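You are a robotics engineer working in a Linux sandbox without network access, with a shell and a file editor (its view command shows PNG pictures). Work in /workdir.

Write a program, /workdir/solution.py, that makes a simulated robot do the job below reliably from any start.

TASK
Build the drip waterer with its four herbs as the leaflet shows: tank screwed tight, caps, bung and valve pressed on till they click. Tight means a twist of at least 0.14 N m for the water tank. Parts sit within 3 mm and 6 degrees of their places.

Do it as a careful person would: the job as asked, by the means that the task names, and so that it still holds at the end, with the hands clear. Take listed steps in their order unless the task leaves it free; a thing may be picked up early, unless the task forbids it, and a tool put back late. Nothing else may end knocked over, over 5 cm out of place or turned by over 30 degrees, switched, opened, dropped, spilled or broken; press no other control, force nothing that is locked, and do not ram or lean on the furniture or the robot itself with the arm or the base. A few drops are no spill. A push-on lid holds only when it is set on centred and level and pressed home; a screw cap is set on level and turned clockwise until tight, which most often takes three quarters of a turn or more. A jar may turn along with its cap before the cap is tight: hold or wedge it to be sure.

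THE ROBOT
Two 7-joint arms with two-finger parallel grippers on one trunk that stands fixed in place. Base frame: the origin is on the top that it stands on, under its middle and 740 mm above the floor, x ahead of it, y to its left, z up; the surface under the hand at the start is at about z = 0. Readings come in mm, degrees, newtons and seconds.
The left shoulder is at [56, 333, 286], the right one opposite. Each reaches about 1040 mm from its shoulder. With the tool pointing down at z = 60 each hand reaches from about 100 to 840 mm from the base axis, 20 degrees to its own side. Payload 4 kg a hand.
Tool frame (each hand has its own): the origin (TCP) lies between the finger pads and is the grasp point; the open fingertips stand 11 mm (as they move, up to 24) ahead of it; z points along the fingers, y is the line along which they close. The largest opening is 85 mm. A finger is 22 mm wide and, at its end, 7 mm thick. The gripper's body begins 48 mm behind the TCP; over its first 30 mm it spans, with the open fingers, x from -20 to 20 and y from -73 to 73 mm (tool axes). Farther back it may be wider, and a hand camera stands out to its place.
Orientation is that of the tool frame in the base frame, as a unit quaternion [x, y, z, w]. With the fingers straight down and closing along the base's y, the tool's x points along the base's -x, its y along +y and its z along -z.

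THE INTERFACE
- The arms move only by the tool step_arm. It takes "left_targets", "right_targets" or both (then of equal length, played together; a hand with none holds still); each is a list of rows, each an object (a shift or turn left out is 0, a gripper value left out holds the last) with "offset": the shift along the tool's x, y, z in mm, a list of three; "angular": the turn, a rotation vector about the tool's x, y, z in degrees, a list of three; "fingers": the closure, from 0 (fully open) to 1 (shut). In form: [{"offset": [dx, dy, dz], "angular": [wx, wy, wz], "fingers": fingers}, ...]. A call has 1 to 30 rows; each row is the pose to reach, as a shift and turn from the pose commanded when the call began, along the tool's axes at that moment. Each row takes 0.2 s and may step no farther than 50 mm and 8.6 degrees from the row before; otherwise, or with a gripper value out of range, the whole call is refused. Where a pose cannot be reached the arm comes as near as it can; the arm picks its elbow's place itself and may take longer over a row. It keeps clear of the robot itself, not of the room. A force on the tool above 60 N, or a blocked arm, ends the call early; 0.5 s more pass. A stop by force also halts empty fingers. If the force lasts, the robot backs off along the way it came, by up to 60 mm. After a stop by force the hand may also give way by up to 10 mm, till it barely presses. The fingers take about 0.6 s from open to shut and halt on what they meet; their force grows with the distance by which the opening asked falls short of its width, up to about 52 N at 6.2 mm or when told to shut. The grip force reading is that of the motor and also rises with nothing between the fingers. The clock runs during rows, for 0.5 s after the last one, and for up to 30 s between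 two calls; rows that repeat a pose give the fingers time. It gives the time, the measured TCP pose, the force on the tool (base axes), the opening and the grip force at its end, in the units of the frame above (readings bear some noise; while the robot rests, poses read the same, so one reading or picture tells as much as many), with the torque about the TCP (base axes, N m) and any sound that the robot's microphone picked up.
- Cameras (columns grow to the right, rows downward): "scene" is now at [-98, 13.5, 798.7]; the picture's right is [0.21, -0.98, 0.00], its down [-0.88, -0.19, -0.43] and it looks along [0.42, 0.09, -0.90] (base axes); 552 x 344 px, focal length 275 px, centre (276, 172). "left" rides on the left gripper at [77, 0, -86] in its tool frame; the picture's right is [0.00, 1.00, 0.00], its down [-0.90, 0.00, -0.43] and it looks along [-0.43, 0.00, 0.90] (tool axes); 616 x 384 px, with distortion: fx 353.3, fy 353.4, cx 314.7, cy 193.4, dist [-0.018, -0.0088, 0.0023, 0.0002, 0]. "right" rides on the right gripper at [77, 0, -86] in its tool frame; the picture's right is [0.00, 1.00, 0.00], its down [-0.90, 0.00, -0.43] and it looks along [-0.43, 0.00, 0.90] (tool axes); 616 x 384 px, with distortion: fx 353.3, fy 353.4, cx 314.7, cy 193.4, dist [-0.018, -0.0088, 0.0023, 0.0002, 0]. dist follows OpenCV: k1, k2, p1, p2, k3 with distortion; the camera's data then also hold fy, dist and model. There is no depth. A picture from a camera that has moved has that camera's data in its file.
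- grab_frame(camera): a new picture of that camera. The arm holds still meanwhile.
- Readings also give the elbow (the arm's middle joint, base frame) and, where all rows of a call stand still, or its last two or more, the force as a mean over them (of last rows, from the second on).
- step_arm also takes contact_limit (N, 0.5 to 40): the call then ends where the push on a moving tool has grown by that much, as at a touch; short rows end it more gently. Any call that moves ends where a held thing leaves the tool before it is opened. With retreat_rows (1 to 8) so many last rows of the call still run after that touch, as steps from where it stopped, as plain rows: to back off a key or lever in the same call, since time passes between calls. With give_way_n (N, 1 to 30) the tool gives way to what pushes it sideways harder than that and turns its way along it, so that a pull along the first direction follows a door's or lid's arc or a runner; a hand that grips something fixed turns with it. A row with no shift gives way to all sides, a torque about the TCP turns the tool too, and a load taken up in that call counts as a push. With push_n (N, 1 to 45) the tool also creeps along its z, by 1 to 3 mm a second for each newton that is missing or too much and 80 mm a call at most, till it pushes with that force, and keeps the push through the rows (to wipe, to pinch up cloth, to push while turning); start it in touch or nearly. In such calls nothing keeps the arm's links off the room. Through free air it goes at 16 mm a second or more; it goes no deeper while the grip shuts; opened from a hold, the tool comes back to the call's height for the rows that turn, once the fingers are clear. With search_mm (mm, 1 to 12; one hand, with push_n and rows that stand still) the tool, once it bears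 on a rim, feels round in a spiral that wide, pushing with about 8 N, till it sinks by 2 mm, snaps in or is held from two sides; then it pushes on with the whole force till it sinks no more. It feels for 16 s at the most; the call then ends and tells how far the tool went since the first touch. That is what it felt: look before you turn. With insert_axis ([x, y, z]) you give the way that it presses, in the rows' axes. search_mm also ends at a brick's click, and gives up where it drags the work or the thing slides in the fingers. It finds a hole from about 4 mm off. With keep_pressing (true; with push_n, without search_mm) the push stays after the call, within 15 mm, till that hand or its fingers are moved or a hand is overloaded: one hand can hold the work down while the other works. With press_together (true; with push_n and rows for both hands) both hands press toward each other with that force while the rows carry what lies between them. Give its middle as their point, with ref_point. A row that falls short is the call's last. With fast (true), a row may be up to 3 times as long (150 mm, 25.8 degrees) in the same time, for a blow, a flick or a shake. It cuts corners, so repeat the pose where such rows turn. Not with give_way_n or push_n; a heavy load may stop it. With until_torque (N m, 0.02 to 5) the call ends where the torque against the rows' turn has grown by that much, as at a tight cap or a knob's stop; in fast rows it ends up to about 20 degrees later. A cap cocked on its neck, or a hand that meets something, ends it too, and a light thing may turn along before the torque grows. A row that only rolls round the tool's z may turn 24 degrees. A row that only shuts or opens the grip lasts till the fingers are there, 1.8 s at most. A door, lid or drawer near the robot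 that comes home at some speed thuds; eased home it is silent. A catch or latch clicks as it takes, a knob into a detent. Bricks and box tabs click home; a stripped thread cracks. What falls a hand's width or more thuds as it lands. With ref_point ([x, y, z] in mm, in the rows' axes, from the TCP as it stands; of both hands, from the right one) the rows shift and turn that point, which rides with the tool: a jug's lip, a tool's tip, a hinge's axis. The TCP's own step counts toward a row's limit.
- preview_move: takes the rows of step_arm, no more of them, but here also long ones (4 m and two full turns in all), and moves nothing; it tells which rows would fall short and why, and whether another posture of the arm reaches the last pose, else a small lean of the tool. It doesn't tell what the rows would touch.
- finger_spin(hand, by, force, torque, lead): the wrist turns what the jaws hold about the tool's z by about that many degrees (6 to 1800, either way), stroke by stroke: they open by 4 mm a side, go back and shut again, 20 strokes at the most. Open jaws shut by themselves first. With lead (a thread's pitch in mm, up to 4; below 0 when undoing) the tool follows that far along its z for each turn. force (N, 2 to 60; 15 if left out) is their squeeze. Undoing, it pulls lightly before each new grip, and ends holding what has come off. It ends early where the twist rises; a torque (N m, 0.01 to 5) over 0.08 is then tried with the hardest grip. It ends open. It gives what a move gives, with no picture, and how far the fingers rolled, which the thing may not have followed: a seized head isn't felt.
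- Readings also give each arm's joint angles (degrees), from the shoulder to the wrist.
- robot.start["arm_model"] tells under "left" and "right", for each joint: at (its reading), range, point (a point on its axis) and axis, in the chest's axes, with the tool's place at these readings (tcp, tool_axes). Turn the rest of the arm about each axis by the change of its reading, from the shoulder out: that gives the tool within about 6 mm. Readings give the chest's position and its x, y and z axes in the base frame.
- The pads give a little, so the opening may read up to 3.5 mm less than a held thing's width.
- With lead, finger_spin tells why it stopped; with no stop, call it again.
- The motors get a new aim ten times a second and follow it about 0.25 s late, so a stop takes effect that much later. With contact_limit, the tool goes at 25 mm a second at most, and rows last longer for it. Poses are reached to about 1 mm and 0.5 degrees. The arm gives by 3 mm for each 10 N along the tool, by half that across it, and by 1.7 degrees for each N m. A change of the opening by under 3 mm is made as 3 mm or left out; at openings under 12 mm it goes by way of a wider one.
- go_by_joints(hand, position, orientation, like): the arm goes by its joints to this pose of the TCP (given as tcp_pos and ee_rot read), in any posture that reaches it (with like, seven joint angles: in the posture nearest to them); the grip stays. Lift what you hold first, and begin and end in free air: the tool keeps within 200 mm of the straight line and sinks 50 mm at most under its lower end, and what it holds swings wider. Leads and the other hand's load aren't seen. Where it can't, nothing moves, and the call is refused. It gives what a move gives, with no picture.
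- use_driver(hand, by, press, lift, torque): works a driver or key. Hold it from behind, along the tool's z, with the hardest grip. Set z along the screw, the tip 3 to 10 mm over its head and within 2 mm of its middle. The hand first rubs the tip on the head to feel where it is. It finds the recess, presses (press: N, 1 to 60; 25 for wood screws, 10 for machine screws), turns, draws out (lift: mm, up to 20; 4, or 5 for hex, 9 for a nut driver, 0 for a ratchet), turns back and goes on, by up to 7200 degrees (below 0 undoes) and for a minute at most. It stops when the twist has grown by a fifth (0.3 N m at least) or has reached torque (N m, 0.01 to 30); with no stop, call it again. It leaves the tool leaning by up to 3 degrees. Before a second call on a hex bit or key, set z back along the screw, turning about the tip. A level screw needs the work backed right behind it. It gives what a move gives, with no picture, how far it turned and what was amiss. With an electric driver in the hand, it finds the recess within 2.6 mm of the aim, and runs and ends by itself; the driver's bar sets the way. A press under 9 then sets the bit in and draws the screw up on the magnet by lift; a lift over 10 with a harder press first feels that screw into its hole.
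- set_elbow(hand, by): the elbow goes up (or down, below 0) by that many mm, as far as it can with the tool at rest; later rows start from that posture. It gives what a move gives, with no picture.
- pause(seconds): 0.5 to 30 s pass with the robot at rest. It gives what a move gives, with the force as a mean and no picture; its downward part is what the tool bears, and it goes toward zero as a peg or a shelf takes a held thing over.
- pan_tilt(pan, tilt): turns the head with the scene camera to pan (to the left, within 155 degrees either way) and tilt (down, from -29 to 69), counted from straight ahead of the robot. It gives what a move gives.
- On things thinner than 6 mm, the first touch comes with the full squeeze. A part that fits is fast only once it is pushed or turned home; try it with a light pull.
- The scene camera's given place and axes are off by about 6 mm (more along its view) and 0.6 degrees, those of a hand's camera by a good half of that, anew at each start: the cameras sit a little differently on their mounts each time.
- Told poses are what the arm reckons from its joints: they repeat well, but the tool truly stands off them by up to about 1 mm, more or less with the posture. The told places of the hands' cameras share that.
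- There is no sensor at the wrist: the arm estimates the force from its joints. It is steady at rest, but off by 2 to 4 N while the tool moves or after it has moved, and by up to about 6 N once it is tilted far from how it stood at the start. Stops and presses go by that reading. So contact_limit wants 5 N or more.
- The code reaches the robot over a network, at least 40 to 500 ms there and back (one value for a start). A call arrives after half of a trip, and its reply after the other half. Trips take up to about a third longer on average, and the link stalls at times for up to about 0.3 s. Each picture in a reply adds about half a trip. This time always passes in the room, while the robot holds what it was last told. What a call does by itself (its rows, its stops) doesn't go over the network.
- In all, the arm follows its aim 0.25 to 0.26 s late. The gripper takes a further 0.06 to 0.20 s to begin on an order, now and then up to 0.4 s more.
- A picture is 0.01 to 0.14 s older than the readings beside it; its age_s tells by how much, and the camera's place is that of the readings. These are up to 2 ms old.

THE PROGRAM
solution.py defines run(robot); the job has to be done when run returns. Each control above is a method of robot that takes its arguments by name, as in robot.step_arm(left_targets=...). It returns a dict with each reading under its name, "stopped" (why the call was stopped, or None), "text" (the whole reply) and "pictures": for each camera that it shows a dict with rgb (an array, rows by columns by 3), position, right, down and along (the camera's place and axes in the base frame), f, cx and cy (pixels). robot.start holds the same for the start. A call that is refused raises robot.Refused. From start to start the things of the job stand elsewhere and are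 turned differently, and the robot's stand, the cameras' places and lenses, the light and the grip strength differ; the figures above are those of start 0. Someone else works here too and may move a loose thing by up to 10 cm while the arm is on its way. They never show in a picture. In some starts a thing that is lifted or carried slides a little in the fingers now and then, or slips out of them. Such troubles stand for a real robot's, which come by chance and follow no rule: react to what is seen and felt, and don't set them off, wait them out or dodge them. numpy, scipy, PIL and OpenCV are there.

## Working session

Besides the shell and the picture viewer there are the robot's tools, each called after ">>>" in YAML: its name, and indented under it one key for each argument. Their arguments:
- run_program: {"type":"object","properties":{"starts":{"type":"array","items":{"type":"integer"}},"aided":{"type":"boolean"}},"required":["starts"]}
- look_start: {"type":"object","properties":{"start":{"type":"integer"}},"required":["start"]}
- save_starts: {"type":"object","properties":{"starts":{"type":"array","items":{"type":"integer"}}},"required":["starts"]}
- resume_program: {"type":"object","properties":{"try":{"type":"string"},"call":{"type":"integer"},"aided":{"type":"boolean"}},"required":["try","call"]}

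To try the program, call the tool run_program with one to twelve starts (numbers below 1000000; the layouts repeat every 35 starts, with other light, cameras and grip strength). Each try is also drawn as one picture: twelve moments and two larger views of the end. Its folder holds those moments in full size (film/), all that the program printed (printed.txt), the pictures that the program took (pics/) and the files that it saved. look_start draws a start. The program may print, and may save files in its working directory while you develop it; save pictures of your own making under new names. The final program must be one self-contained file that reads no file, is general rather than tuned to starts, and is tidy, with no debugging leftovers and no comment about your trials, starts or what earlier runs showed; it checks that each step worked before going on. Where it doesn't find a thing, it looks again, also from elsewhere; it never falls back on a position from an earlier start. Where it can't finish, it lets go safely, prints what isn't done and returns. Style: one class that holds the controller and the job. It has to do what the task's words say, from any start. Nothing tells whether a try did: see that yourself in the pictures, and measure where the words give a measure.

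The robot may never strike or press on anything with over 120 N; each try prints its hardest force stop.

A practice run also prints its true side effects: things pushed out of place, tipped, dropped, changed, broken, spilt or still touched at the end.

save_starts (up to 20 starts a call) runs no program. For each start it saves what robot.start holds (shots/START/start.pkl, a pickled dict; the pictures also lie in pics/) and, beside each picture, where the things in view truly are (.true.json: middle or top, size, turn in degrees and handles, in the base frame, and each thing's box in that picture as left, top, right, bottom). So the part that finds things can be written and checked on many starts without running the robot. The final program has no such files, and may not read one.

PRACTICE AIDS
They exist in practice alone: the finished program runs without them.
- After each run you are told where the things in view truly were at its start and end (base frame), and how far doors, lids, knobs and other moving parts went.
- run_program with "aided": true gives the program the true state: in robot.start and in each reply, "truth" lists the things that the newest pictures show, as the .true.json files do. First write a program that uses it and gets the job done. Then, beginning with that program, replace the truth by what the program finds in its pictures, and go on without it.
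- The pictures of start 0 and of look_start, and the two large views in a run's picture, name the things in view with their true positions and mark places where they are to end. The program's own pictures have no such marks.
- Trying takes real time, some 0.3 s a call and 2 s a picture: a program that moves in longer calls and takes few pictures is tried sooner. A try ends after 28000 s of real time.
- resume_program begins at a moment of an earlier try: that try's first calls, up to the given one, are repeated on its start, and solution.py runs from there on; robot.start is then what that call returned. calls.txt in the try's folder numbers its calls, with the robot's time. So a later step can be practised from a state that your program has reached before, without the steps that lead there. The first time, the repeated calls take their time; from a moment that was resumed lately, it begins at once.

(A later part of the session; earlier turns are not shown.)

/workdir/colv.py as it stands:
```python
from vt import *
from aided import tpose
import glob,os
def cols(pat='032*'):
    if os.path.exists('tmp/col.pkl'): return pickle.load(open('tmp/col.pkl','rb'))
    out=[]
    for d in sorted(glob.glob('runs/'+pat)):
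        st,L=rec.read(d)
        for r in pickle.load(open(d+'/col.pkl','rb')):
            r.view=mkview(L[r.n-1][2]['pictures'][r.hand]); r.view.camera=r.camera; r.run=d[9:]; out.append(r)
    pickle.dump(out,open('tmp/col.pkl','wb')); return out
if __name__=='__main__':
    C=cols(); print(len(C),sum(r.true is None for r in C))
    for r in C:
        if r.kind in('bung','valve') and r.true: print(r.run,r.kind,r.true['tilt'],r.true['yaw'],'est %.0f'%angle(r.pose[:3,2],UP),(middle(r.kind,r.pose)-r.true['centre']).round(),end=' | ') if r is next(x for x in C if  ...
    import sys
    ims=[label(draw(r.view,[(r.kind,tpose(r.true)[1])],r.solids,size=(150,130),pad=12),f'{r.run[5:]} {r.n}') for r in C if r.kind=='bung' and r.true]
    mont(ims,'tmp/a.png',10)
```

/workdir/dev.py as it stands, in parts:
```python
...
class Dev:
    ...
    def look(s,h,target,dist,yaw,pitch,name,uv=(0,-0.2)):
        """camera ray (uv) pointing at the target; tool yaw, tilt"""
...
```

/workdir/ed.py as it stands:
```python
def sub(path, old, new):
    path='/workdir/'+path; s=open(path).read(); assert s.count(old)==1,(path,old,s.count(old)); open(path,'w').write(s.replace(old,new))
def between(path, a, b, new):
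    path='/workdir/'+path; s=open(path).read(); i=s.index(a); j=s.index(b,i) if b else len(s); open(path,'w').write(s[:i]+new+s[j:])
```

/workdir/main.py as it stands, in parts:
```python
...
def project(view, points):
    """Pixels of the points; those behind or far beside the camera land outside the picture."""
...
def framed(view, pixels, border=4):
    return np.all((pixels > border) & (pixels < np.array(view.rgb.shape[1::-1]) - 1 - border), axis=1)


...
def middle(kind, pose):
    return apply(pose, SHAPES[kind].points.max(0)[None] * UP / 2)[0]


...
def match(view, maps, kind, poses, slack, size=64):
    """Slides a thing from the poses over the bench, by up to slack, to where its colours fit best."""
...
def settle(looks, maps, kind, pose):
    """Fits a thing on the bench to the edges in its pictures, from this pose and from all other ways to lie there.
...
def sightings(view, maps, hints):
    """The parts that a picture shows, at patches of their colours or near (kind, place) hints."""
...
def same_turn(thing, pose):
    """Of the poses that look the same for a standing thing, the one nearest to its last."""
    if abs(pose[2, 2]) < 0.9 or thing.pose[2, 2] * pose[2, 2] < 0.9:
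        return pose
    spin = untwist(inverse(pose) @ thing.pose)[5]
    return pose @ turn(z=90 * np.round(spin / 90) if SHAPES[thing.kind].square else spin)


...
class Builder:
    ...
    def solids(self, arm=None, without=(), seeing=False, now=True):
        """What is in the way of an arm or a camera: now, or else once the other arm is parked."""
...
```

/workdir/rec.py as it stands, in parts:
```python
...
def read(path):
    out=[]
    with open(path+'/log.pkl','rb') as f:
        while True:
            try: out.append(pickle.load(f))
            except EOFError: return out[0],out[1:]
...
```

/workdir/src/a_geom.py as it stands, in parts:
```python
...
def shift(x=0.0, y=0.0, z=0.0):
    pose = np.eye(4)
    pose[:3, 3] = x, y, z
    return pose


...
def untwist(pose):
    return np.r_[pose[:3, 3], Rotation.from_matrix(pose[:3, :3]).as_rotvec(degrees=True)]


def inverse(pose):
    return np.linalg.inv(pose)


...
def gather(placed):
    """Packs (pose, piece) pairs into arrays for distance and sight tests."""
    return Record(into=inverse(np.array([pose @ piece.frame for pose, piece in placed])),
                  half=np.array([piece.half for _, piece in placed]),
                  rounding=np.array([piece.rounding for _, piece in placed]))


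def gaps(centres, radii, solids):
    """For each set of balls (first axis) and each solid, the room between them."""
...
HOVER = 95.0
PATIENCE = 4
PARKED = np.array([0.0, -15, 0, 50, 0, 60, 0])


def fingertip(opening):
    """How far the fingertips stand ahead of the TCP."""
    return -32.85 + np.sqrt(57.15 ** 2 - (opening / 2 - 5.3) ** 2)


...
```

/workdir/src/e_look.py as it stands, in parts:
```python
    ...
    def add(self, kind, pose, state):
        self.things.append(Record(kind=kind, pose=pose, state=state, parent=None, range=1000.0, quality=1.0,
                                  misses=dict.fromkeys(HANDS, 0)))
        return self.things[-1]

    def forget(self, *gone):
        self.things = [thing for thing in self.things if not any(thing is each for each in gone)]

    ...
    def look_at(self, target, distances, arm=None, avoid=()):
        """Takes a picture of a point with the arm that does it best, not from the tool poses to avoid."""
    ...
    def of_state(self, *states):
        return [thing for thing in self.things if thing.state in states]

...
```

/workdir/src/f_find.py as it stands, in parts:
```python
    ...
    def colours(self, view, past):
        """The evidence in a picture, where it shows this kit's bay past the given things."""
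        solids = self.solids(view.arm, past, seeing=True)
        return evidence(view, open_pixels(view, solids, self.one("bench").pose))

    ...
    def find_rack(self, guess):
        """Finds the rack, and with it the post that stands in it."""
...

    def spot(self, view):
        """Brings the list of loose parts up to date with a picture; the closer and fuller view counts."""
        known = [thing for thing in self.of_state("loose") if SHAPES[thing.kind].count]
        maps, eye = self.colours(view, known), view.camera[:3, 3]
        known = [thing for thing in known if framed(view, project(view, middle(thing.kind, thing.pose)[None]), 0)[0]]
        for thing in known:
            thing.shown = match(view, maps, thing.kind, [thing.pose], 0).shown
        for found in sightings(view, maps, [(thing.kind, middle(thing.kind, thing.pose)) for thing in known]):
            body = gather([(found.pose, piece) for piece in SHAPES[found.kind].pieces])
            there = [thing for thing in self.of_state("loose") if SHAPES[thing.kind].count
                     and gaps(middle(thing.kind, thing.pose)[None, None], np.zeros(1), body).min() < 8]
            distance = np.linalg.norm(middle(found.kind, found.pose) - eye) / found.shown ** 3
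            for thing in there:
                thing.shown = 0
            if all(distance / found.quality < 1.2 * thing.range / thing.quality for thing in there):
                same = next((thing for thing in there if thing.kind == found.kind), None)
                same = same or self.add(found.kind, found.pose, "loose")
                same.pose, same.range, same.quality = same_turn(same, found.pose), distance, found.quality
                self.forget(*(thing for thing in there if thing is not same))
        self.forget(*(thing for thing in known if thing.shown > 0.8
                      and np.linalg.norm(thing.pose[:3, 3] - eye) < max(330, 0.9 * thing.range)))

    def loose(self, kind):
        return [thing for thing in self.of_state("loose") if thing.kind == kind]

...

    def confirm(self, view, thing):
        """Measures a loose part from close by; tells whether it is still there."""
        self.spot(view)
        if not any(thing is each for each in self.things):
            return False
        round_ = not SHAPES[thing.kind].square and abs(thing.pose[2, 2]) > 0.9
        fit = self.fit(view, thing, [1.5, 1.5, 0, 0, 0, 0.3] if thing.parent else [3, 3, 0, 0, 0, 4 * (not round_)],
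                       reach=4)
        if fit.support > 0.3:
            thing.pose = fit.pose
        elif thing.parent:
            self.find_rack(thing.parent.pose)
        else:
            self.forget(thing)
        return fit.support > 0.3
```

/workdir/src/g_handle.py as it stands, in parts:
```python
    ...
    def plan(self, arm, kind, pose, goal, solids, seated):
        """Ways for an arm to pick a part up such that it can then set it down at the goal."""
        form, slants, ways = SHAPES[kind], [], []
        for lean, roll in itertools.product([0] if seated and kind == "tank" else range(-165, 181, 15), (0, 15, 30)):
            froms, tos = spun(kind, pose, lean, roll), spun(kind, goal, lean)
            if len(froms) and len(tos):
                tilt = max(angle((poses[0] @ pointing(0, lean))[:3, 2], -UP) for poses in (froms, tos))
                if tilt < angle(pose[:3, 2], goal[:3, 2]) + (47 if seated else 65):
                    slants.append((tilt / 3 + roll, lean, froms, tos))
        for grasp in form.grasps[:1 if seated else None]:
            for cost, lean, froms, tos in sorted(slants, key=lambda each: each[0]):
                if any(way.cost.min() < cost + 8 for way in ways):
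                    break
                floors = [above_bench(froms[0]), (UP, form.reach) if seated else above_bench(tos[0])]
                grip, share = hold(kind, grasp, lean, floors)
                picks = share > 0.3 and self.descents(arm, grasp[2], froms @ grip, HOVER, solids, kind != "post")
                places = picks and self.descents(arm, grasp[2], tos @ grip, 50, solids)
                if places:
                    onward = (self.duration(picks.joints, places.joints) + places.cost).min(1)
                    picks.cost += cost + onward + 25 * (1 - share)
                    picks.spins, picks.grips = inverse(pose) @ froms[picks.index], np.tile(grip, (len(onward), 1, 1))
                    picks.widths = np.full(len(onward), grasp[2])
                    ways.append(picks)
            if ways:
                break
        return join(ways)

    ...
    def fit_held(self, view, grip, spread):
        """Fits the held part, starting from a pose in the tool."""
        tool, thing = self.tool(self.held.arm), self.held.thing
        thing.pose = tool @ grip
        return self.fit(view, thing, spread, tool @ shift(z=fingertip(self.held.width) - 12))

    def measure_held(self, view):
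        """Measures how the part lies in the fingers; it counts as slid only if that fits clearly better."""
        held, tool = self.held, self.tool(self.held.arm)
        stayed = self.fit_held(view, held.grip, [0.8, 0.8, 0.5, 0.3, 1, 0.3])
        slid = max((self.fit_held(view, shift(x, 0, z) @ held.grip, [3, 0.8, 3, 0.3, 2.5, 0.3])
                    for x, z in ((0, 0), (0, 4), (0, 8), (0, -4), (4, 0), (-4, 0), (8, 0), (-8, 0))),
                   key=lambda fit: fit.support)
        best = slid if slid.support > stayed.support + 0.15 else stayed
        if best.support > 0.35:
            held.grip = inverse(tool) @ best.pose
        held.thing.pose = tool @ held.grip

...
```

```bash
cd /workdir && cat src/h_job.py
```

```text
    # --------------------------------------------------------------------- fetching

    def choose(self, things, goal, seated):
        """The cheapest pair of an arm and one of the parts for a move to the goal, with its cost; or None."""
        pairs = []
        for thing, arm in itertools.product(things, sorted(self.arms.values(), key=self.handover)):
            extra = self.handover(arm) + 8 * max(0, thing.misses[arm.hand] - 1)
            able = thing.misses[arm.hand] < PATIENCE and not (seated and arm is self.barred)
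            if able and all(cost > extra + 15 for cost, _, _ in pairs):
                ways = self.plan(arm, thing.kind, thing.pose, goal, self.solids(arm, [thing], now=False), seated)
                if ways:
                    pairs.append((ways.cost.min() + extra + 30 * (1 - thing.quality), arm, thing))
        return min(pairs, key=lambda pair: pair[0], default=None)

    def room_at(self, places, thing):
        """How much room a hand would have round a part at these places on the bench."""
        bench = self.one("bench")
        above = gaps(places[:, None] + 200 * UP, np.zeros(1), self.solids(without=[thing], now=False)).min(1)
        beside = gaps(places[:, None] + 30 * UP, np.zeros(1), self.solids(without=[thing, bench], now=False)).min(1)
        inside = apply(inverse(bench.pose), places)[:, :2]
        return np.min([above - 60, beside, np.minimum(inside - BAY[0], BAY[1] - inside).min(1)], axis=0)

    def clearings(self, thing, goal):
        """Yields resting poses at roomy places for a part on its way to the goal, the handiest first."""
        cells = self.bay_cells(25)
        scores = np.minimum(self.room_at(cells, thing), 90) - cdist(cells, [goal[:3, 3], thing.pose[:3, 3]]).sum(1) / 20
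        for _ in range(12):
            place = cells[np.argmax(scores)]
            scores[np.linalg.norm(cells - place, axis=1) < 90] = -np.inf
            for tilt in SHAPES[thing.kind].lays:
                for heading in range(0, 360 if tilt else 1, 90):
                    yield resting(thing.kind, tilt, heading, *place[:2])

    def onward(self, thing, pose, goal):
        """What it would cost to bring a part from this pose to the goal, if need be by standing it up."""
        start, misses = thing.pose, thing.misses
        thing.pose, thing.misses = pose, dict.fromkeys(HANDS, 0)
        way, extra = self.choose([thing], goal, True), 0
        if not way and pose[2, 2] < 0.9 and 0 in SHAPES[thing.kind].lays:
            way, extra = self.choose([thing], resting(thing.kind, 0, 0, *middle(thing.kind, pose)[:2]), False), 60
        thing.pose, thing.misses = start, misses
        return way[0] + extra if way else 1000

    def grippable(self, thing):
        return any(thing.misses[arm.hand] < PATIENCE
                   and self.plan(arm, thing.kind, thing.pose, thing.pose, self.solids(arm, [thing], now=False), False)
                   for arm in self.arms.values())

    def relay(self, thing, goal):
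        """Moves or turns a part on the bench such that it can then go to the goal; tells if there is a way."""
        plans = []
        for pose in self.clearings(thing, goal) if self.grippable(thing) else []:
            there = self.choose([thing], pose, False)
            if there:
                plans.append((there[0] + self.onward(thing, pose, goal), there[1], pose))
            costs = sorted(plan[0] for plan in plans if plan[0] < 1000)
            if len(costs) > 3 or (costs and costs[0] < 70):
                break
        if plans:
            _, arm, pose = min(plans, key=lambda plan: plan[0])
            if self.pick(arm, thing, pose, False):
                self.put_down(itertools.chain([pose], self.clearings(thing, goal)))
                thing.misses = dict.fromkeys(HANDS, 0)
        return bool(plans)

    def shoves(self, thing, way):
        """Poses of the shut hand, with its tips on the bench, from which it can push a part along a way."""
        hand, centre = self.hand_balls(0), middle(thing.kind, thing.pose) * [1, 1, 0]
        tools = np.array([turn(z=a) @ turn(y=tilt) @ pointing(yaw, 0) for a, tilt in [(0, 0)] + list(
            itertools.product(range(0, 360, 45), (20, 38, 55))) for yaw in range(0, 360, 90)])
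        tips = apply(tools, grid([-PAD_HALF, PAD_HALF], [-7, 7], [fingertip(0)]))
        tools[:, :3, 3] = centre - tips.mean(1) * [1, 1, 0] + (1.5 - tips[..., 2:].min(1)) * UP
        tools = np.vstack([shift(*aside * np.cross(UP, unit(way))) @ tools for aside in (0, 9, -9)])
        body = gather([(thing.pose, piece) for piece in SHAPES[thing.kind].pieces])
        behind = np.arange(len(tools))
        while len(behind):
            tools[behind, :3, 3] -= 2.5 * unit(way)
            behind = behind[self.hand_gaps(tools[behind], hand, body).min(1) < 3]
        solids = self.solids(without=[thing], now=False)
        for move in (0 * way, 0.3 * way, 0.6 * way, way, way + 50 * UP):
            tools = tools[self.hand_gaps(shift(*move) @ tools, hand, solids).min(1) > 1] if len(tools) else tools
        return tools

    def nudge(self, thing):
        """Pushes a part that can't be gripped a little way toward more room; tells if there is a way."""
        ways, hand = 60 * unit(circle(1, 0, 24)), self.hand_balls(0)
        centre, (inner, radii) = middle(thing.kind, thing.pose), balls(SHAPES[thing.kind].pieces)
        passed = apply(thing.pose, inner) + np.linspace(0, ways, 5).reshape(-1, 1, 3)
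        free = gaps(passed, radii, self.solids(without=[thing, self.one("bench")], now=False)).min(1).reshape(5, -1)
        scores = self.room_at(centre * [1, 1, 0] + 1.5 * ways, thing) + 10 * self.random.random(len(ways))
        for way in ways[[k for k in np.argsort(-scores) if free[1:, k].min() > min(free[0, k], 3) - 1.5][:12]]:
            tools = self.shoves(thing, way)
            for arm in sorted(self.arms.values(), key=self.handover) if len(tools) else []:
                solids = self.solids(arm, now=False)
                found = self.options(arm, withdrawn(tools, HOVER), tools, (hand, hand), solids)
                if found:
                    last, good = self.follow(arm, found.joints, shift(*way) @ tools[found.index], 6)
                    found.cost += angle(tools[found.index, :3, 2], -UP) / 4
                    found.cost[~good | (self.arm_gaps(arm, last, solids) < 12)] = np.inf
                if found and np.isfinite(found.cost.min()):
                    self.engage(arm)
                    self.set_fingers(arm, 0)
                    best = self.reach(arm, found)
                    if best is not None:
                        self.shove(arm, thing, tools[found.index[best]], way)
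                        return True
        return False

    def shove(self, arm, thing, start, way):
        """Comes down behind a part, pushes it along, and looks where it has got to."""
        hover = self.tool(arm)
        self.glide(arm, withdrawn(start, 25), pace=20)
        if not self.glide(arm, start, pace=5, contact_limit=6)["stopped"] or self.tool(arm)[2, 3] < start[2, 3] + 2:
            self.glide(arm, shift(*way + UP) @ self.tool(arm), pace=5, contact_limit=10)
            thing.pose = shift(*0.8 * (self.tool(arm) - start)[:3, 3] * [1, 1, 0]) @ thing.pose
        self.glide(arm, shift(*-5 * unit(way)) @ self.tool(arm), withdrawn(self.tool(arm), 40), hover, pace=15)
        thing.range, thing.misses = 1000.0, dict.fromkeys(HANDS, 0)
        view = self.look_at(middle(thing.kind, thing.pose), (260, 320))
        if view:
            self.spot(view)

    def fetch(self, kind, goal):
        """Gets a part of this kind into a hand, held such that it can go to the goal."""
        centre = goal[:3, 3]
        for _ in range(10):
            if not self.loose(kind):
                self.search(kind, centre * [1, 1, 0])
            things = self.loose(kind)
            best = self.choose(things, goal, True)
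            thing = best[2] if best else things[self.random.integers(len(things))]
            centre = thing.pose[:3, 3]
            if best and self.pick(best[1], thing, goal, True):
                return
            if not best and not self.relay(thing, goal) and not self.nudge(thing):
                self.forget(thing)
                raise RuntimeError(f"the {kind} is out of reach")
        raise RuntimeError(f"no {kind} could be picked up")

    # ---------------------------------------------------------------------- fitting

    def push(self, arm, force, move=np.zeros(6), **extra):
        """Presses straight down, while the tool makes a move that is given in the base's axes."""
        axes = self.tool(arm)[:3, :3]
        rows = [{"offset": list(share * move[:3] @ axes), "angular": list(share * move[3:] @ axes)}
                for share in (0.25, 0.5, 0.75, 1, 1, 1)]
        return self.command("step_arm", **{arm.hand + "_targets": rows}, push_n=force, insert_axis=list(-axes[2]),
                            **extra)

    def locate(self, view, thing):
        """Measures a piece of the waterer anew, by what bears it if it is hidden; None if it isn't where it was.

        The cross and what it bears can rock on the post; that tilt is in the pose given, but isn't kept.
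        """
        frame, rock = shift(*middle(thing.kind, thing.pose)), 1.2 * (thing.kind != "base")
        if thing.kind != "post":
            fit = self.fit(view, thing, [2, 2, 0.7, rock, rock, 0.7 * SHAPES[thing.kind].square], frame, reach=4)
            if fit.support > 0.3:
                self.update(thing, frame @ twist(fit.change * [1, 1, 0, 0, 0, 1]) @ inverse(frame) @ thing.pose)
                return fit.pose
        seen = self.locate(view, thing.parent) if thing.parent else None
        return None if seen is None else seen @ inverse(thing.parent.pose) @ thing.pose

    def insert(self, step, parent, spin):
        """Lowers the held part into its seat; tells whether the waterer was still there to take it."""
        arm, thing = self.held.arm, self.held.thing
        firm = step.parent != "cross" or step.fixing == "screw"

        def left():
            return thing.pose[2, 3] - (parent.pose @ step.seat)[2, 3]

        for attempt, aside in enumerate((0, 0, 2.5, -2.5)):
            view = self.picture(arm)
            self.measure_held(view)
            seen = self.locate(view, parent)
            if seen is None:
                return False
            end = seen @ step.seat @ spin @ inverse(self.held.grip)
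            end = shift(*aside * np.cross(UP, end[:3, 1])) @ end
            self.glide(arm, shift(z=step.depth + 4) @ end, pace=10)
            self.glide(arm, shift(z=step.drop - 1.5) @ end, pace=3, contact_limit=6)
            self.note(f"left {left():.1f}")
            if firm and left() > 1.5:
                self.push(arm, 12, **({"search_mm": 3} if attempt and left() > step.entry + 1 else {}))
                self.note(f"pushed, left {left():.1f}")
            if left() < step.entry:
                return True
            self.glide(arm, shift(z=step.depth + 12) @ end, pace=4)
        raise RuntimeError(f"the {thing.kind} doesn't go in")

    def press(self, arm, forces, tip):
        """Pushes harder and harder till a snap has been heard, then eases off.

        tip: the level direction in which the seat tips under the push, or zeros; the hand tips along.
        """
        move = np.r_[6 * tip, 11 * np.cross(UP, tip)]
        self.push(arm, 12, move)
        for force in forces:
            if "snap" not in self.heard:
                self.push(arm, force)
                self.note(f"pressed {force}")
        self.push(arm, 6, -move)
        self.note("eased")

    def press_on_top(self, arm, thing, tip):
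        """Presses a part home with the shut fingertips."""
        tool, top = self.tool(arm), apply(thing.pose, UP[None] * SHAPES[thing.kind].points.max(0))[0]
        low = np.clip(-5 * tool[2, 0], -1, 1) * PAD_HALF
        end = shift(*top - apply(tool, np.array([[low, 0, fingertip(0)]]))[0]) @ tool
        self.glide(arm, shift(z=12) @ end, pace=10, opening=0)
        self.glide(arm, shift(z=-6) @ end, pace=3, contact_limit=6)
        self.press(arm, (25, 35, 45, 45), tip)
        self.glide(arm, shift(z=15) @ end, tool, pace=10)

    def screw(self, arm):
        """Turns the held part till it is tight; if it jams at once, it is taken off again."""
        held, self.held, rolled = self.held, None, 0
        for _ in range(5):
            reply = self.command("finger_spin", hand=arm.hand, by=900, force=20, torque=TIGHT, lead=PITCH)
            rolled += reply["fingers rolled"]
            if "torque asked" in (reply["stopped"] or ""):
                break
        else:
            raise RuntimeError(f"the {held.thing.kind} doesn't get tight")
        self.note(f"spun {rolled}")
        if rolled < 270:
            self.command("finger_spin", hand=arm.hand, by=-rolled - 90, force=20, lead=-PITCH)
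            self.set_fingers(arm, held.width - SHAPES[held.thing.kind].squeeze)
            self.held = held
            self.glide(arm, shift(z=30) @ self.tool(arm), pace=5)
            raise RuntimeError(f"the {held.thing.kind} sat askew on its thread")
        self.held = held

    def sits(self, arm, thing):
        """Tells whether a part shows in its seat, from here or else from two more places."""
        view, tools = self.picture(arm), []
        for _ in range(3):
            if view:
                fit = self.fit(view, thing, [1.5, 1.5, 3, 1.5, 1.5, 0.5 * SHAPES[thing.kind].square], reach=5)
                if fit.support > 0.38:
                    return True
                tools.append(self.tool(view.arm))
            view = self.look_at(middle(thing.kind, thing.pose), (220, 280), avoid=tools)
        return False

    def install(self, step):
        """Carries out one step of the leaflet; tells whether it is done."""
        parent = self.one(step.parent)
        goal = shift(z=step.drop) @ parent.pose @ step.seat
        if not self.held:
            self.fetch(step.kind, goal)
        arm, thing = self.held.arm, self.held.thing
        tip = unit((goal - parent.pose)[:3, 3] * [1, 1, 0]) * (step.kind == "cap")
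        there = self.carry(goal, step.depth - step.drop + 20, tip)
        if not there:
            self.barred = arm
            self.put_down(self.clearings(thing, goal))
            return False
        spin, opening = there
        self.heard = ""
        if not self.insert(step, parent, spin):
            self.find_again(arm)
            return False
        if step.fixing == "press":
            self.press(arm, (20, 27, 34), tip)
        elif step.fixing == "screw":
            self.screw(arm)
        self.let_go(opening, "seated", 60)
        thing.pose, thing.parent = parent.pose @ step.seat @ spin, parent
        if not self.sits(arm, thing):
            self.forget(thing)
            raise RuntimeError(f"the {thing.kind} isn't in its seat")
        if step.fixing == "press" and "snap" not in self.heard:
            self.press_on_top(arm, thing, tip)
        return True

    def find_again(self, arm):
        """Finds the waterer, as far as it is built, after it has been moved."""
        base, built = self.one("base"), self.of_state("seated")
        self.glide(arm, shift(z=60) @ self.tool(arm))
        SHAPES["waterer"] = shape([moved(piece, inverse(base.pose) @ thing.pose)
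                                   for thing in [base] + built for piece in SHAPES[thing.kind].pieces])
        found = self.find_fixture("waterer", base.pose, (540, 620), 130, 45, [base] + built)
        self.update(base, found.pose)
        self.update(base, self.fit(found.view, base, [8, 8, 0, 0, 0, 3], reach=10).pose)

    def achieve(self, step):
        """Tries a step till it is done."""
        self.barred = None
        for _ in range(6):
            try:
                if self.install(step):
                    return
            except RuntimeError as trouble:
                print(f"Trying again, as {trouble}.")
                self.barred = None
        raise RuntimeError(f"the {step.kind} couldn't be fitted")

    def finish(self):
        """Puts down what is still held and takes both hands away."""
        if self.held:
            self.put_down(self.clearings(self.held.thing, self.held.thing.pose))
        for arm in self.arms.values():
            if not arm.parked:
                self.park(arm)

    def work(self, steps):
        steps = list(steps)
        try:
            if not self.things:
                self.survey()
            while steps:
                self.achieve(steps[0])
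                del steps[0]
        except (RuntimeError, self.robot.Refused) as trouble:
            print(f"Stopped, as {trouble}. Not fitted: {', '.join(step.kind for step in steps)}.")
        try:
            self.finish()
        except (RuntimeError, self.robot.Refused) as trouble:
            print(f"The hands aren't put away, as {trouble}.")
        return not steps


def run(robot):
    Builder(robot).work(STEPS)
```

```bash
cd /workdir && cat t50.py && cat rec.py && grep -h -o "left the tool.\{0,100\}" runs/031_*/log.txt | sort | uniq -c | head; grep -h "fell short" runs/0[23]*/log.txt | cut -c1-200 | sort | uniq -c | head; cat t30.py
```

```text
from colv import *
C=[r for r in cols() if r.true]; S={}; prev=None; n=0; E=[]
for r in C:
    maps=evidence(r.view,open_pixels(r.view,r.open,r.bench)); same=prev is not None and (prev.run,prev.kind)==(r.run,r.kind)
    for looks in [[(r.view,r.solids)]]+([[(r.view,r.solids),(prev.view,prev.solids)]] if same else []):
        f=settle(looks,maps,r.kind,r.pose); tilt=angle(f.pose[:3,2],UP); e=middle(r.kind,f.pose)-r.true['centre']; n+=1
        h=np.degrees(np.arctan2(f.pose[1,2],f.pose[0,2])); 
        if tilt>20 and len(looks)==1: S.setdefault((r.run[5:],r.kind),[]).append(int(h))
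        if abs(tilt-r.true['tilt'])>5 or np.abs(e).max()>2.5 or f.support<0.75: print(r.run,r.n,r.kind,len(looks),r.true['tilt'],'%.0f'%tilt,e,'%.2f'%f.support)
    prev=r
print(n,{k:v for k,v in S.items() if k[1]!='dripper'})
"""records all calls and replies for offline replay"""
import pickle, time
class Rec:
    def __init__(s,robot,verbose=False):
        s._r=robot; s.start=robot.start; s.Refused=robot.Refused; s._f=open('log.pkl','wb'); pickle.dump(robot.start,s._f); s.n=0; s.verbose=verbose
    def __getattr__(s,name):
        def call(**k):
            s.n+=1
            try: r=getattr(s._r,name)(**k)
            except s.Refused as e:
                pickle.dump((name,k,str(e)),s._f); s._f.flush(); print('   REFUSED',name,str(e)[:200]); raise
            pickle.dump((name,k,r),s._f); s._f.flush(); s.last=r
            std=('left joints','right joints','time_s','left_','right_','chest','head')
            if name!='grab_frame':
                for l in r['text'].split('\n'):
                    if l and not l.startswith(std): print(f'   [{s.n}]',l[:260])
            return r
        return call
def read(path):
    out=[]
    with open(path+'/log.pkl','rb') as f:
        while True:
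            try: out.append(pickle.load(f))
            except EOFError: return out[0],out[1:]
class Replay:
    class Refused(Exception): pass
    class End(BaseException): pass
    def __init__(s,path): s.start,s.L=read(path); s.n=0
    def __getattr__(s,name):
        def call(**k):
            if s.n>=len(s.L) or s.L[s.n][0]!=name: raise s.End(f'{s.n} {name}')
            r=s.L[s.n][2]; s.n+=1
            if isinstance(r,str): raise s.Refused(r)
            return r
        return call
      1 left the tool; the commanded pose is now the measured one
      1 left the tool; the commanded pose is now the measured one.
      1 Trying again, as a move fell short: stopped (right hand): the held thing left the tool; the commanded pose is now the measured one.
      5 a move fell short: None
      1 a move fell short: stopped (right hand): the held thing left the tool; the commanded pose is now the measured one
import rec,sys,numpy as np
from dev2 import truth_list,NAMES
st,L=rec.read('runs/'+sys.argv[1]); a,b=int(sys.argv[2]),int(sys.argv[3]); kinds=sys.argv[4:]
import os,pickle
f='runs/'+sys.argv[1]+'/first_call.pkl'; n0=pickle.load(open(f,'rb')) if os.path.exists(f) else 0
for i,(n,k,r) in enumerate(L,n0+1):
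    if a<=i<=b and isinstance(r,dict):
        h=k.get('hand') or k.get('camera') or ('left' if 'left_targets' in k else 'right')
        print(i,n[:5],h,*([r['time_s'],r[h+'_tcp_pos'],r[h+'_opening'],r[h+'_wrist_force'],r.get('heard') or ''] if 'time_s' in r else []),[(t['centre'],t['tilt']) for t in truth_list(r) if NAMES.get(t['name']) in kinds])
```

```bash
cd /workdir && cat t56.py; grep -h " sits " runs/031_*/log.txt | sed -E 's/  +/ /g; s/\[ /[/g' | cut -c1-110 | awk '{print}' | head -50
```

```text
"""all logged non-held fits again: support and error, also where the thing isn't"""
from vt import *
import glob,sys
S={}
for d in sorted(glob.glob('runs/031_start1')+glob.glob('runs/031_start14')+glob.glob('runs/031_start19')+glob.glob('runs/021_start0')):
    for r in fits(d):
        if r.who=='fit_held': continue
        f=align(r.view,r.solids,r.kind,r.pose,r.spread,r.frame,r.reach); a=np.random.uniform(0,6.3); m=shift(25*np.cos(a),25*np.sin(a))
        g=align(r.view,r.solids,r.kind,m@r.pose,r.spread,None if r.frame is None else m@r.frame,r.reach)
        e=[np.linalg.norm((middle(r.kind,x.pose)-r.true['centre'])[:2]) if r.true else np.nan for x in (r.fit,f)]
        S.setdefault((r.who,r.kind),[]).append([r.fit.support,f.support,g.support]+[x if x<8 else np.nan for x in e])
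for k,v in sorted(S.items()):
    v=np.array(v); print(k,len(v),'old min %.2f med %.2f | new min %.2f med %.2f | off max %.2f'%(v[:,0].min(),np.median(v[:,0]),v[:,1].min(),np.median(v[:,1]),v[:,2].max()),'err %.2f %.2f'%tuple(np.nanmean(v[:,3:],0)))
 [160] sits bung sup 1.00 n 55 ch [0.9 0.7 1.7 -2. 0.3 0. ] at [270. 60.4 32.7] err None None
 [177] sits herb sup 0.93 n 127 ch [0.9 0.9 -1. -0.2 0.4 0. ] at [394.5 140.7 56.5] err [0.5 0.7 -1.5] (-167.0
 [201] sits herb sup 0.89 n 127 ch [0. -0.3 -0.8 -0.1 0.2 0. ] at [414.2 25.6 56.7] err [0.2 -0.4 -1.3] (-118.
 [221] sits herb sup 0.85 n 117 ch [-1.4 0.8 0.1 0.6 -0.5 0. ] at [298.7 6.9 57.6] err [-1.3 -0.1 -0.4] (71.0,
 [341] sits herb sup 0.93 n 124 ch [-0.3 1.6 -1.4 -1.1 -0. 0. ] at [279.6 122.2 56.1] err [-0.4 1.2 -1.9] (-63
 [359] sits post sup 0.90 n 115 ch [1.5 -0.2 0.8 0.2 -0.9 -0.3] at [348. 73.3 91.8] err [1. 0.3 0.8] (-170.0, 
 [379] sits cross sup 0.87 n 342 ch [0.7 -0.4 0.2 0.1 1. -1. ] at [347. 73.2 169.2] err [-0. 0.2 0.2] (9.0, 0)
 [399] sits dripper sup 0.92 n 24 ch [0.3 1.3 -0.6 0.7 -0.7 0. ] at [395.9 140.9 167.1] err [-0.1 0.9 -0.9] (1
 [425] sits dripper sup 0.95 n 20 ch [1.7 -0.4 -2.5 0.8 0.2 0. ] at [415.2 24.6 165.2] err [2.2 -0.4 -2.8] (68
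 [445] sits dripper sup 1.00 n 34 ch [-1. -0.6 -0. -1.7 0.1 0. ] at [297. 6.8 167.7] err [-0. -1.2 -0.3] (160.
 [470] sits dripper sup 1.00 n 19 ch [1. 1. 0.6 -0.2 0.1 0. ] at [281.1 122.8 168.3] err [0.1 0.8 0.3] (-135.0
 [494] sits cap sup 1.00 n 40 ch [-0.1 0.1 -1.1 0.4 0.2 0. ] at [395.4 140.4 187.7] err [0.4 0.4 -1.3] (-110.0
 [518] sits cap sup 1.00 n 65 ch [1.2 0.5 1.2 -1.6 -1.2 0. ] at [414.4 25.9 190. ] err [20.4 -115.1 1. ] (-110
 [539] sits cap sup 1.00 n 56 ch [0.9 -1.8 1.1 -2.2 0.3 0. ] at [300.9 4.9 189.9] err [-0.1 -0.1 0.9] (63.0, 0
 [562] sits cap sup 1.00 n 42 ch [0.4 -0.6 0.4 -0. 0.3 0. ] at [278.5 119.1 189.2] err [-0.5 0.1 0.2] (-155.0,
 [603] sits tank sup 0.52 n 422 ch [0.3 0.2 -0.1 -0.1 0. 0. ] at [347. 73.7 227.9] err None None
 [623] sits strainer sup 0.97 n 183 ch [0.5 -0.5 -1.2 0.2 -0.3 0. ] at [347.4 72.7 276.3] err [0.4 -0.3 0.3] (
 [644] sits lid sup 0.99 n 87 ch [-0.2 0.4 -4.1 -0.4 -0.5 0. ] at [347. 73.6 297.9] err [-0. 0.6 -1.1] (12.0, 
 [679] sits valve sup 0.74 n 31 ch [-2.9 1.6 1.4 -0.3 -1.7 0. ] at [345.8 73.2 320.9] err None None
 [157] sits bung sup 1.00 n 32 ch [0.2 0.5 0.7 -0.8 -1.1 0. ] at [230.9 50.6 31.7] err None None
 [173] sits herb sup 0.92 n 123 ch [-0.5 -0.3 -0.6 0.1 0.4 0. ] at [366.3 108. 56.9] err [-0.7 -1. -1.1] (78.0
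 [197] sits herb sup 0.88 n 122 ch [0.4 -1. -0.3 0.1 0.3 0. ] at [367.3 -8.6 57.2] err [0.3 -0.6 -0.8] (-157.0
 [221] sits herb sup 0.90 n 121 ch [0.7 -0.8 -1. -0.1 0.1 0. ] at [251.3 -9.1 56.5] err [0.3 -1.1 -1.5] (-117.
 [239] sits herb sup 0.89 n 114 ch [0.3 -1.2 -0.6 -0.6 0. 0. ] at [250.7 106.9 56.9] err [-0.3 -1.1 -1.1] (-11
 [259] sits post sup 0.96 n 124 ch [-0.3 0.7 -0. 0.4 0.6 -0. ] at [308.2 50.5 91. ] err [-0.8 0.5 -0. ] (0.0, 
 [275] sits cross sup 0.87 n 358 ch [1.1 0.5 0.8 0.4 0.6 1.3] at [309.2 50.2 169.8] err [0.2 0.2 0.8] (1.0, 0)
 [130] sits bung sup 1.00 n 30 ch [-0.1 0.1 -0.3 -0.5 0.3 0. ] at [144.5 141.6 30.7] err None None
 [149] sits herb sup 0.87 n 123 ch [1.2 0.6 -1.1 -0.6 0. 0. ] at [282.1 200.1 56.4] err [1.1 0.1 -1.6] (-91.0,
 [170] sits herb sup 0.91 n 122 ch [-0.9 1.4 -1.3 0. 0.9 0. ] at [279.9 85.2 56.2] err [-0.1 1.2 -1.8] (86.0, 
 [185] sits herb sup 0.94 n 120 ch [0.4 1.8 -1.1 -0.3 -0.1 0. ] at [164.9 85.5 56.4] err [-0.1 0.5 -1.6] (-78.
 [216] sits herb sup 0.91 n 139 ch [0.4 -0.6 -0.8 1.3 0.5 0. ] at [164.7 199.1 56.7] err [-0.3 -0.9 -1.3] (-30
 [235] sits post sup 0.98 n 122 ch [0.7 0.2 -0.6 -0.3 0.5 -0.2] at [222.5 141.3 90.4] err [-0.5 -0.7 -0.6] (18
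 [253] sits cross sup 0.87 n 355 ch [1. -0.1 0.8 0.2 0.4 0.3] at [222.7 141.4 169.8] err [-0.3 -0.6 0.8] (-90.
 [271] sits dripper sup 0.83 n 24 ch [1.5 1.7 -0.1 -0.4 -0.8 0. ] at [281.7 198.4 167.6] err [0.7 -0.6 -0.4] (
 [293] sits dripper sup 0.97 n 34 ch [0.7 0.6 0.2 -1.7 1.4 0. ] at [280.7 83.1 167.9] err [0.7 0.1 -0.1] (-33.
 [314] sits dripper sup 1.00 n 24 ch [-2.3 1.2 6.8 -0.8 -0.1 0. ] at [163.6 85.5 174.5] err [1.6 -0.5 6.5] (-6
 [338] sits dripper sup 0.94 n 36 ch [-0.8 -0.1 -0.6 -2. 0.9 0. ] at [166.6 202.4 167.1] err [0.6 0.4 -0.9] (-
 [362] sits cap sup 0.98 n 52 ch [-2.4 1.5 0.9 -0.8 0.6 0. ] at [280.3 199.9 189.7] err [0.3 -0.1 0.7] (10.0, 
 [385] sits cap sup 1.00 n 64 ch [0.4 -0.6 1.9 -0.2 -1. 0. ] at [281.5 83.6 190.7] err [0.5 -0.4 1.7] (-134.0,
 [409] sits cap sup 1.00 n 64 ch [1.1 -1.4 2.1 -0.7 0.2 0. ] at [165.9 81.9 190.9] err [-0.1 -1.1 1.9] (172.0,
 [433] sits cap sup 0.98 n 62 ch [-0.7 -2. 2.9 -0.3 -0.8 0. ] at [162.5 196.4 191.7] err [-4.5 115.4 2.7] (173
 [486] sits tank sup 0.70 n 405 ch [0.8 -0.4 0.3 0. -0.2 0. ] at [222.9 141.9 228.3] err None None
 [508] sits strainer sup 0.86 n 173 ch [-0.3 0.5 -0.9 0. -2.4 0. ] at [222.4 142.3 276.6] err [-0.6 0.3 0.6] (
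 [526] sits lid sup 0.99 n 86 ch [0.5 0.8 -3.3 0. -0.3 0. ] at [223.3 142.8 298.7] err [-0.7 -0.2 -0.3] (-171.
 [637] sits valve sup 0.00 n 25 ch [-1.4 2.7 -0.7 -0.5 -0.3 0. ] at [222.5 146.3 318.8] err None None
 [641] sits valve sup 0.17 n 35 ch [-2.5 -1.7 7.4 0.5 -0.9 0. ] at [221.4 141.9 326.9] err None None
 [644] sits valve sup 0.20 n 35 ch [-1.4 -3.6 8.4 0.8 -0.2 0. ] at [222.6 140. 327.9] err None None
```

```bash
cd /workdir && cat > e1.py <<'EOF'
from ed import *
sub('src/f_find.py' if 'def add' in open('src/f_find.py').read() else 'src/e_look.py','''range=1000.0, quality=1.0,
                                  misses=''','''range=1000.0, quality=1.0,
                                  looks=[], misses=''')
F='src/f_find.py'
between(F,'    def spot(self, view):','    def loose(self, kind):','''    def strays(self):
        """The known parts that lie on the bench."""
        return [thing for thing in self.of_state("loose") if not thing.parent]

    def remember(self, view, thing):
        thing.looks = [(view, self.solids(view.arm, [thing], seeing=True))] + [
            look for look in thing.looks if look[0] is not view][:2]

    def spot(self, view, sure=None):
        """Brings the list of loose parts, but for a sure one, up to date with a picture; the better view counts."""
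        known = [thing for thing in self.strays() if thing is not sure]
        maps, eye = self.colours(view, known), view.camera[:3, 3]
        known = [thing for thing in known if framed(view, project(view, middle(thing.kind, thing.pose)[None]), 0)[0]]
        for thing in known:
            thing.shown = match(view, maps, thing.kind, [thing.pose], 0).shown
        for found in sightings(view, maps, [(thing.kind, middle(thing.kind, thing.pose)) for thing in known]):
            body = gather([(found.pose, piece) for piece in SHAPES[found.kind].pieces])
            there = [thing for thing in self.strays()
                     if gaps(middle(thing.kind, thing.pose)[None, None], np.zeros(1), body).min() < 8]
            distance = np.linalg.norm(middle(found.kind, found.pose) - eye) / found.shown ** 3
            for thing in there:
                thing.shown = 0
            if all(thing is not sure and distance / found.quality < 1.2 * thing.range / thing.quality for thing in there):
                same = next((thing for thing in there if thing.kind == found.kind), None)
                same = same or self.add(found.kind, found.pose, "loose")
                same.pose, same.range, same.quality = same_turn(same, found.pose), distance, found.quality
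                self.forget(*(thing for thing in there if thing is not same))
                self.remember(view, same)
        self.forget(*(thing for thing in known if thing.shown > 0.8
                      and np.linalg.norm(thing.pose[:3, 3] - eye) < max(330, 0.9 * thing.range)
                      and self.fit(view, thing, [2, 2, 0, 0, 0, 3], reach=3).support < 0.7))

''')
between(F,'    def confirm(self, view, thing):',None,'''    def confirm(self, view, thing):
        """Measures a loose part from close by; tells whether it is still there."""
        if thing.parent:
            fit = self.fit(view, thing, [1.5, 1.5, 0, 0, 0, 0.3], reach=4)
            if fit.support > SEEN:
                thing.pose = fit.pose
            elif thing.parent.kind == "rack":
                self.find_rack(thing.parent.pose)
            else:
                self.forget(thing)
            return fit.support > SEEN
        self.remember(view, thing)
        maps = self.colours(view, self.strays())
        fit = settle(thing.looks, maps, thing.kind, thing.pose)
        if fit.support > 0.75 and thing.kind != "tank":
            thing.pose, thing.range = same_turn(thing, fit.pose), np.linalg.norm((fit.pose - view.camera)[:3, 3])
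            self.spot(view, thing)
            return True
        self.spot(view)
        if any(thing is each for each in self.things):
            fit = settle(thing.looks, maps, thing.kind, thing.pose)
            if fit.support > SEEN:
                thing.pose = same_turn(thing, fit.pose)
                return True
            self.forget(thing)
        return False

    def inspect(self, thing):
        """Goes to a part and measures it anew; tells whether it is still there."""
        view = self.look_at(middle(thing.kind, thing.pose), (240, 300))
        return not view or self.confirm(view, thing)
''')
sub('src/a_geom.py','PATIENCE = 4\n','PATIENCE = 4\nSEEN = 0.48\n')
G='src/g_handle.py'
between(G,'        slid = max((self.fit_held','        if best.support > 0.35','''        slid = [self.fit_held(view, shift(x, 0, z) @ held.grip, [3, 0.8, 3, 0.3, 3, 0.3])
                for x, z in ((0, 0), (0, 4), (0, 8), (0, -4), (0, -8), (4, 0), (-4, 0), (8, 0), (-8, 0))]
        pads = inverse(tool @ shift(z=fingertip(held.width) - 12))
        slides = [untwist(pads @ fit.pose @ inverse(pads @ tool @ held.grip)) * [1, 1, 1, 0.7, 0.7, 0.7] for fit in slid]
        scores = [fit.support - 0.01 * np.linalg.norm(slide) for fit, slide in zip(slid, slides)]
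        best = slid[np.argmax(scores)] if max(scores) > stayed.support + 0.1 else stayed
''')
sub(G,'if best.support > 0.35','if best.support > SEEN')
sub(G,'''                    slants.append((tilt / 3 + roll, lean, froms, tos))''','''                    blind = 8 * seated * np.exp(-((lean + 42) / 25) ** 2)  # the camera would look along the part
                    slants.append((tilt / 3 + roll + blind, lean, froms, tos))''')
EOF
python3 e1.py && cat t52.py | head -40; python3 t56.py
```

```text
from held import *
R=pickle.load(open('tmp/sl0.pkl','rb'))+pickle.load(open('tmp/sl1.pkl','rb'))
def rule(r,m,c,floor):
    st=r.F[0]; sl=max(r.F[1:],key=lambda f:f.support-c*np.linalg.norm(f.slide*[1,1,1,.7,.7,.7]))
    return sl if sl.support-c*np.linalg.norm(sl.slide*[1,1,1,.7,.7,.7])>max(st.support+m,floor) else st
for m,c,fl in ((.15,0,0),(.1,.01,0),(.05,.01,0),(.05,.015,0),(.03,.01,0),(.0,.015,0),(.05,.01,.5)):
    o=''
    for k in (0,1):
        B=[(r,rule(r,m,c,fl)) for r in R if (r.k>0)==k]; bad=[(r,f) for r,f in B if f.lat>1.5 or abs(f.ax)>3]
        o+=f' | {len(bad)}/{len(B)} '+(str([(r.run,r.n,r.kind,round(f.lat,1),round(f.ax,1)) for r,f in bad]) if k==0 else str({q:sum(r.kind==q for r,f in bad) for q in {r.kind for r,f in bad}}))
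    print(m,c,fl,o.replace('np.float64',''))
print([(r.run,r.n,r.kind,'%.2f'%r.F[0].support,'%.2f'%max(f.support for f in r.F[1:])) for r in R if r.k==0 and max(f.support for f in r.F[1:])>r.F[0].support+.08])
('confirm', 'bung') 4 old min 0.90 med 0.96 | new min 0.80 med 0.93 | off max 0.31 err nan nan
('confirm', 'cap') 12 old min 0.94 med 0.98 | new min 0.89 med 0.95 | off max 0.35 err 0.58 0.61
('confirm', 'cross') 4 old min 0.97 med 0.98 | new min 0.97 med 0.98 | off max 0.18 err 0.33 0.34
('confirm', 'dripper') 13 old min 0.85 med 1.00 | new min 0.86 med 0.98 | off max 0.43 err 0.67 0.67
('confirm', 'herb') 18 old min 0.50 med 0.86 | new min 0.62 med 0.89 | off max 0.32 err 0.63 0.63
('confirm', 'lid') 2 old min 0.98 med 0.99 | new min 0.98 med 0.99 | off max 0.07 err 0.80 0.80
('confirm', 'post') 4 old min 0.75 med 0.86 | new min 0.75 med 0.86 | off max 0.34 err 1.42 1.42
('confirm', 'strainer') 2 old min 0.90 med 0.92 | new min 0.91 med 0.93 | off max 0.23 err 0.66 0.67
('confirm', 'tank') 8 old min 0.77 med 0.94 | new min 0.83 med 0.97 | off max 0.32 err nan nan
('confirm', 'valve') 3 old min 0.89 med 0.98 | new min 0.79 med 0.94 | off max 0.23 err nan nan
('find_again', 'base') 2 old min 0.81 med 0.82 | new min 0.83 med 0.84 | off max 0.20 err 1.81 1.82
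('find_rack', 'rack') 4 old min 0.74 med 0.81 | new min 0.74 med 0.81 | off max 0.31 err nan nan
('locate', 'base') 30 old min 0.00 med 0.91 | new min 0.00 med 0.93 | off max 0.24 err 0.84 0.85
('locate', 'cross') 30 old min 0.67 med 0.93 | new min 0.70 med 0.96 | off max 0.50 err 0.82 0.85
('locate', 'lid') 2 old min 0.48 med 0.66 | new min 0.70 med 0.77 | off max 0.75 err 1.41 1.32
('locate', 'strainer') 2 old min 1.00 med 1.00 | new min 1.00 med 1.00 | off max 0.31 err 0.21 0.21
('locate', 'tank') 2 old min 0.33 med 0.40 | new min 0.91 med 0.91 | off max 0.28 err nan nan
('measure_base', 'base') 4 old min 0.98 med 1.00 | new min 0.98 med 1.00 | off max 0.38 err 0.64 0.64
('sits', 'bung') 4 old min 1.00 med 1.00 | new min 0.91 med 0.98 | off max 0.30 err nan nan
('sits', 'cap') 12 old min 0.98 med 1.00 | new min 0.90 med 0.96 | off max 0.41 err 0.65 1.15
('sits', 'cross') 4 old min 0.87 med 0.87 | new min 0.91 med 0.93 | off max 0.26 err 0.38 0.38
('sits', 'dripper') 12 old min 0.83 med 0.97 | new min 0.81 med 0.94 | off max 0.56 err 1.38 1.40
('sits', 'herb') 16 old min 0.85 med 0.91 | new min 0.80 med 0.91 | off max 0.44 err 0.86 0.84
('sits', 'lid') 2 old min 0.99 med 0.99 | new min 0.99 med 0.99 | off max 0.33 err 0.67 0.67
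('sits', 'post') 4 old min 0.90 med 0.95 | new min 0.90 med 0.95 | off max 0.59 err 0.80 0.80
('sits', 'strainer') 2 old min 0.86 med 0.91 | new min 0.91 med 0.94 | off max 0.22 err 0.60 0.64
('sits', 'tank') 2 old min 0.52 med 0.61 | new min 0.74 med 0.79 | off max 0.18 err nan nan
('sits', 'valve') 4 old min 0.00 med 0.19 | new min 0.00 med 0.27 | off max 0.49 err nan nan/workdir/t56.py:13: RuntimeWarning: Mean of empty slice
  v=np.array(v); print(k,len(v),'old min %.2f med %.2f | new min %.2f med %.2f | off max %.2f'%(v[:,0].min(),np.median(v[:,0]),v[:,1].min(),np.median(v[:,1]),v[:,2].max()),'err %.2f %.2f'%tuple(np.nanmean(v[:,3:],0)))
```

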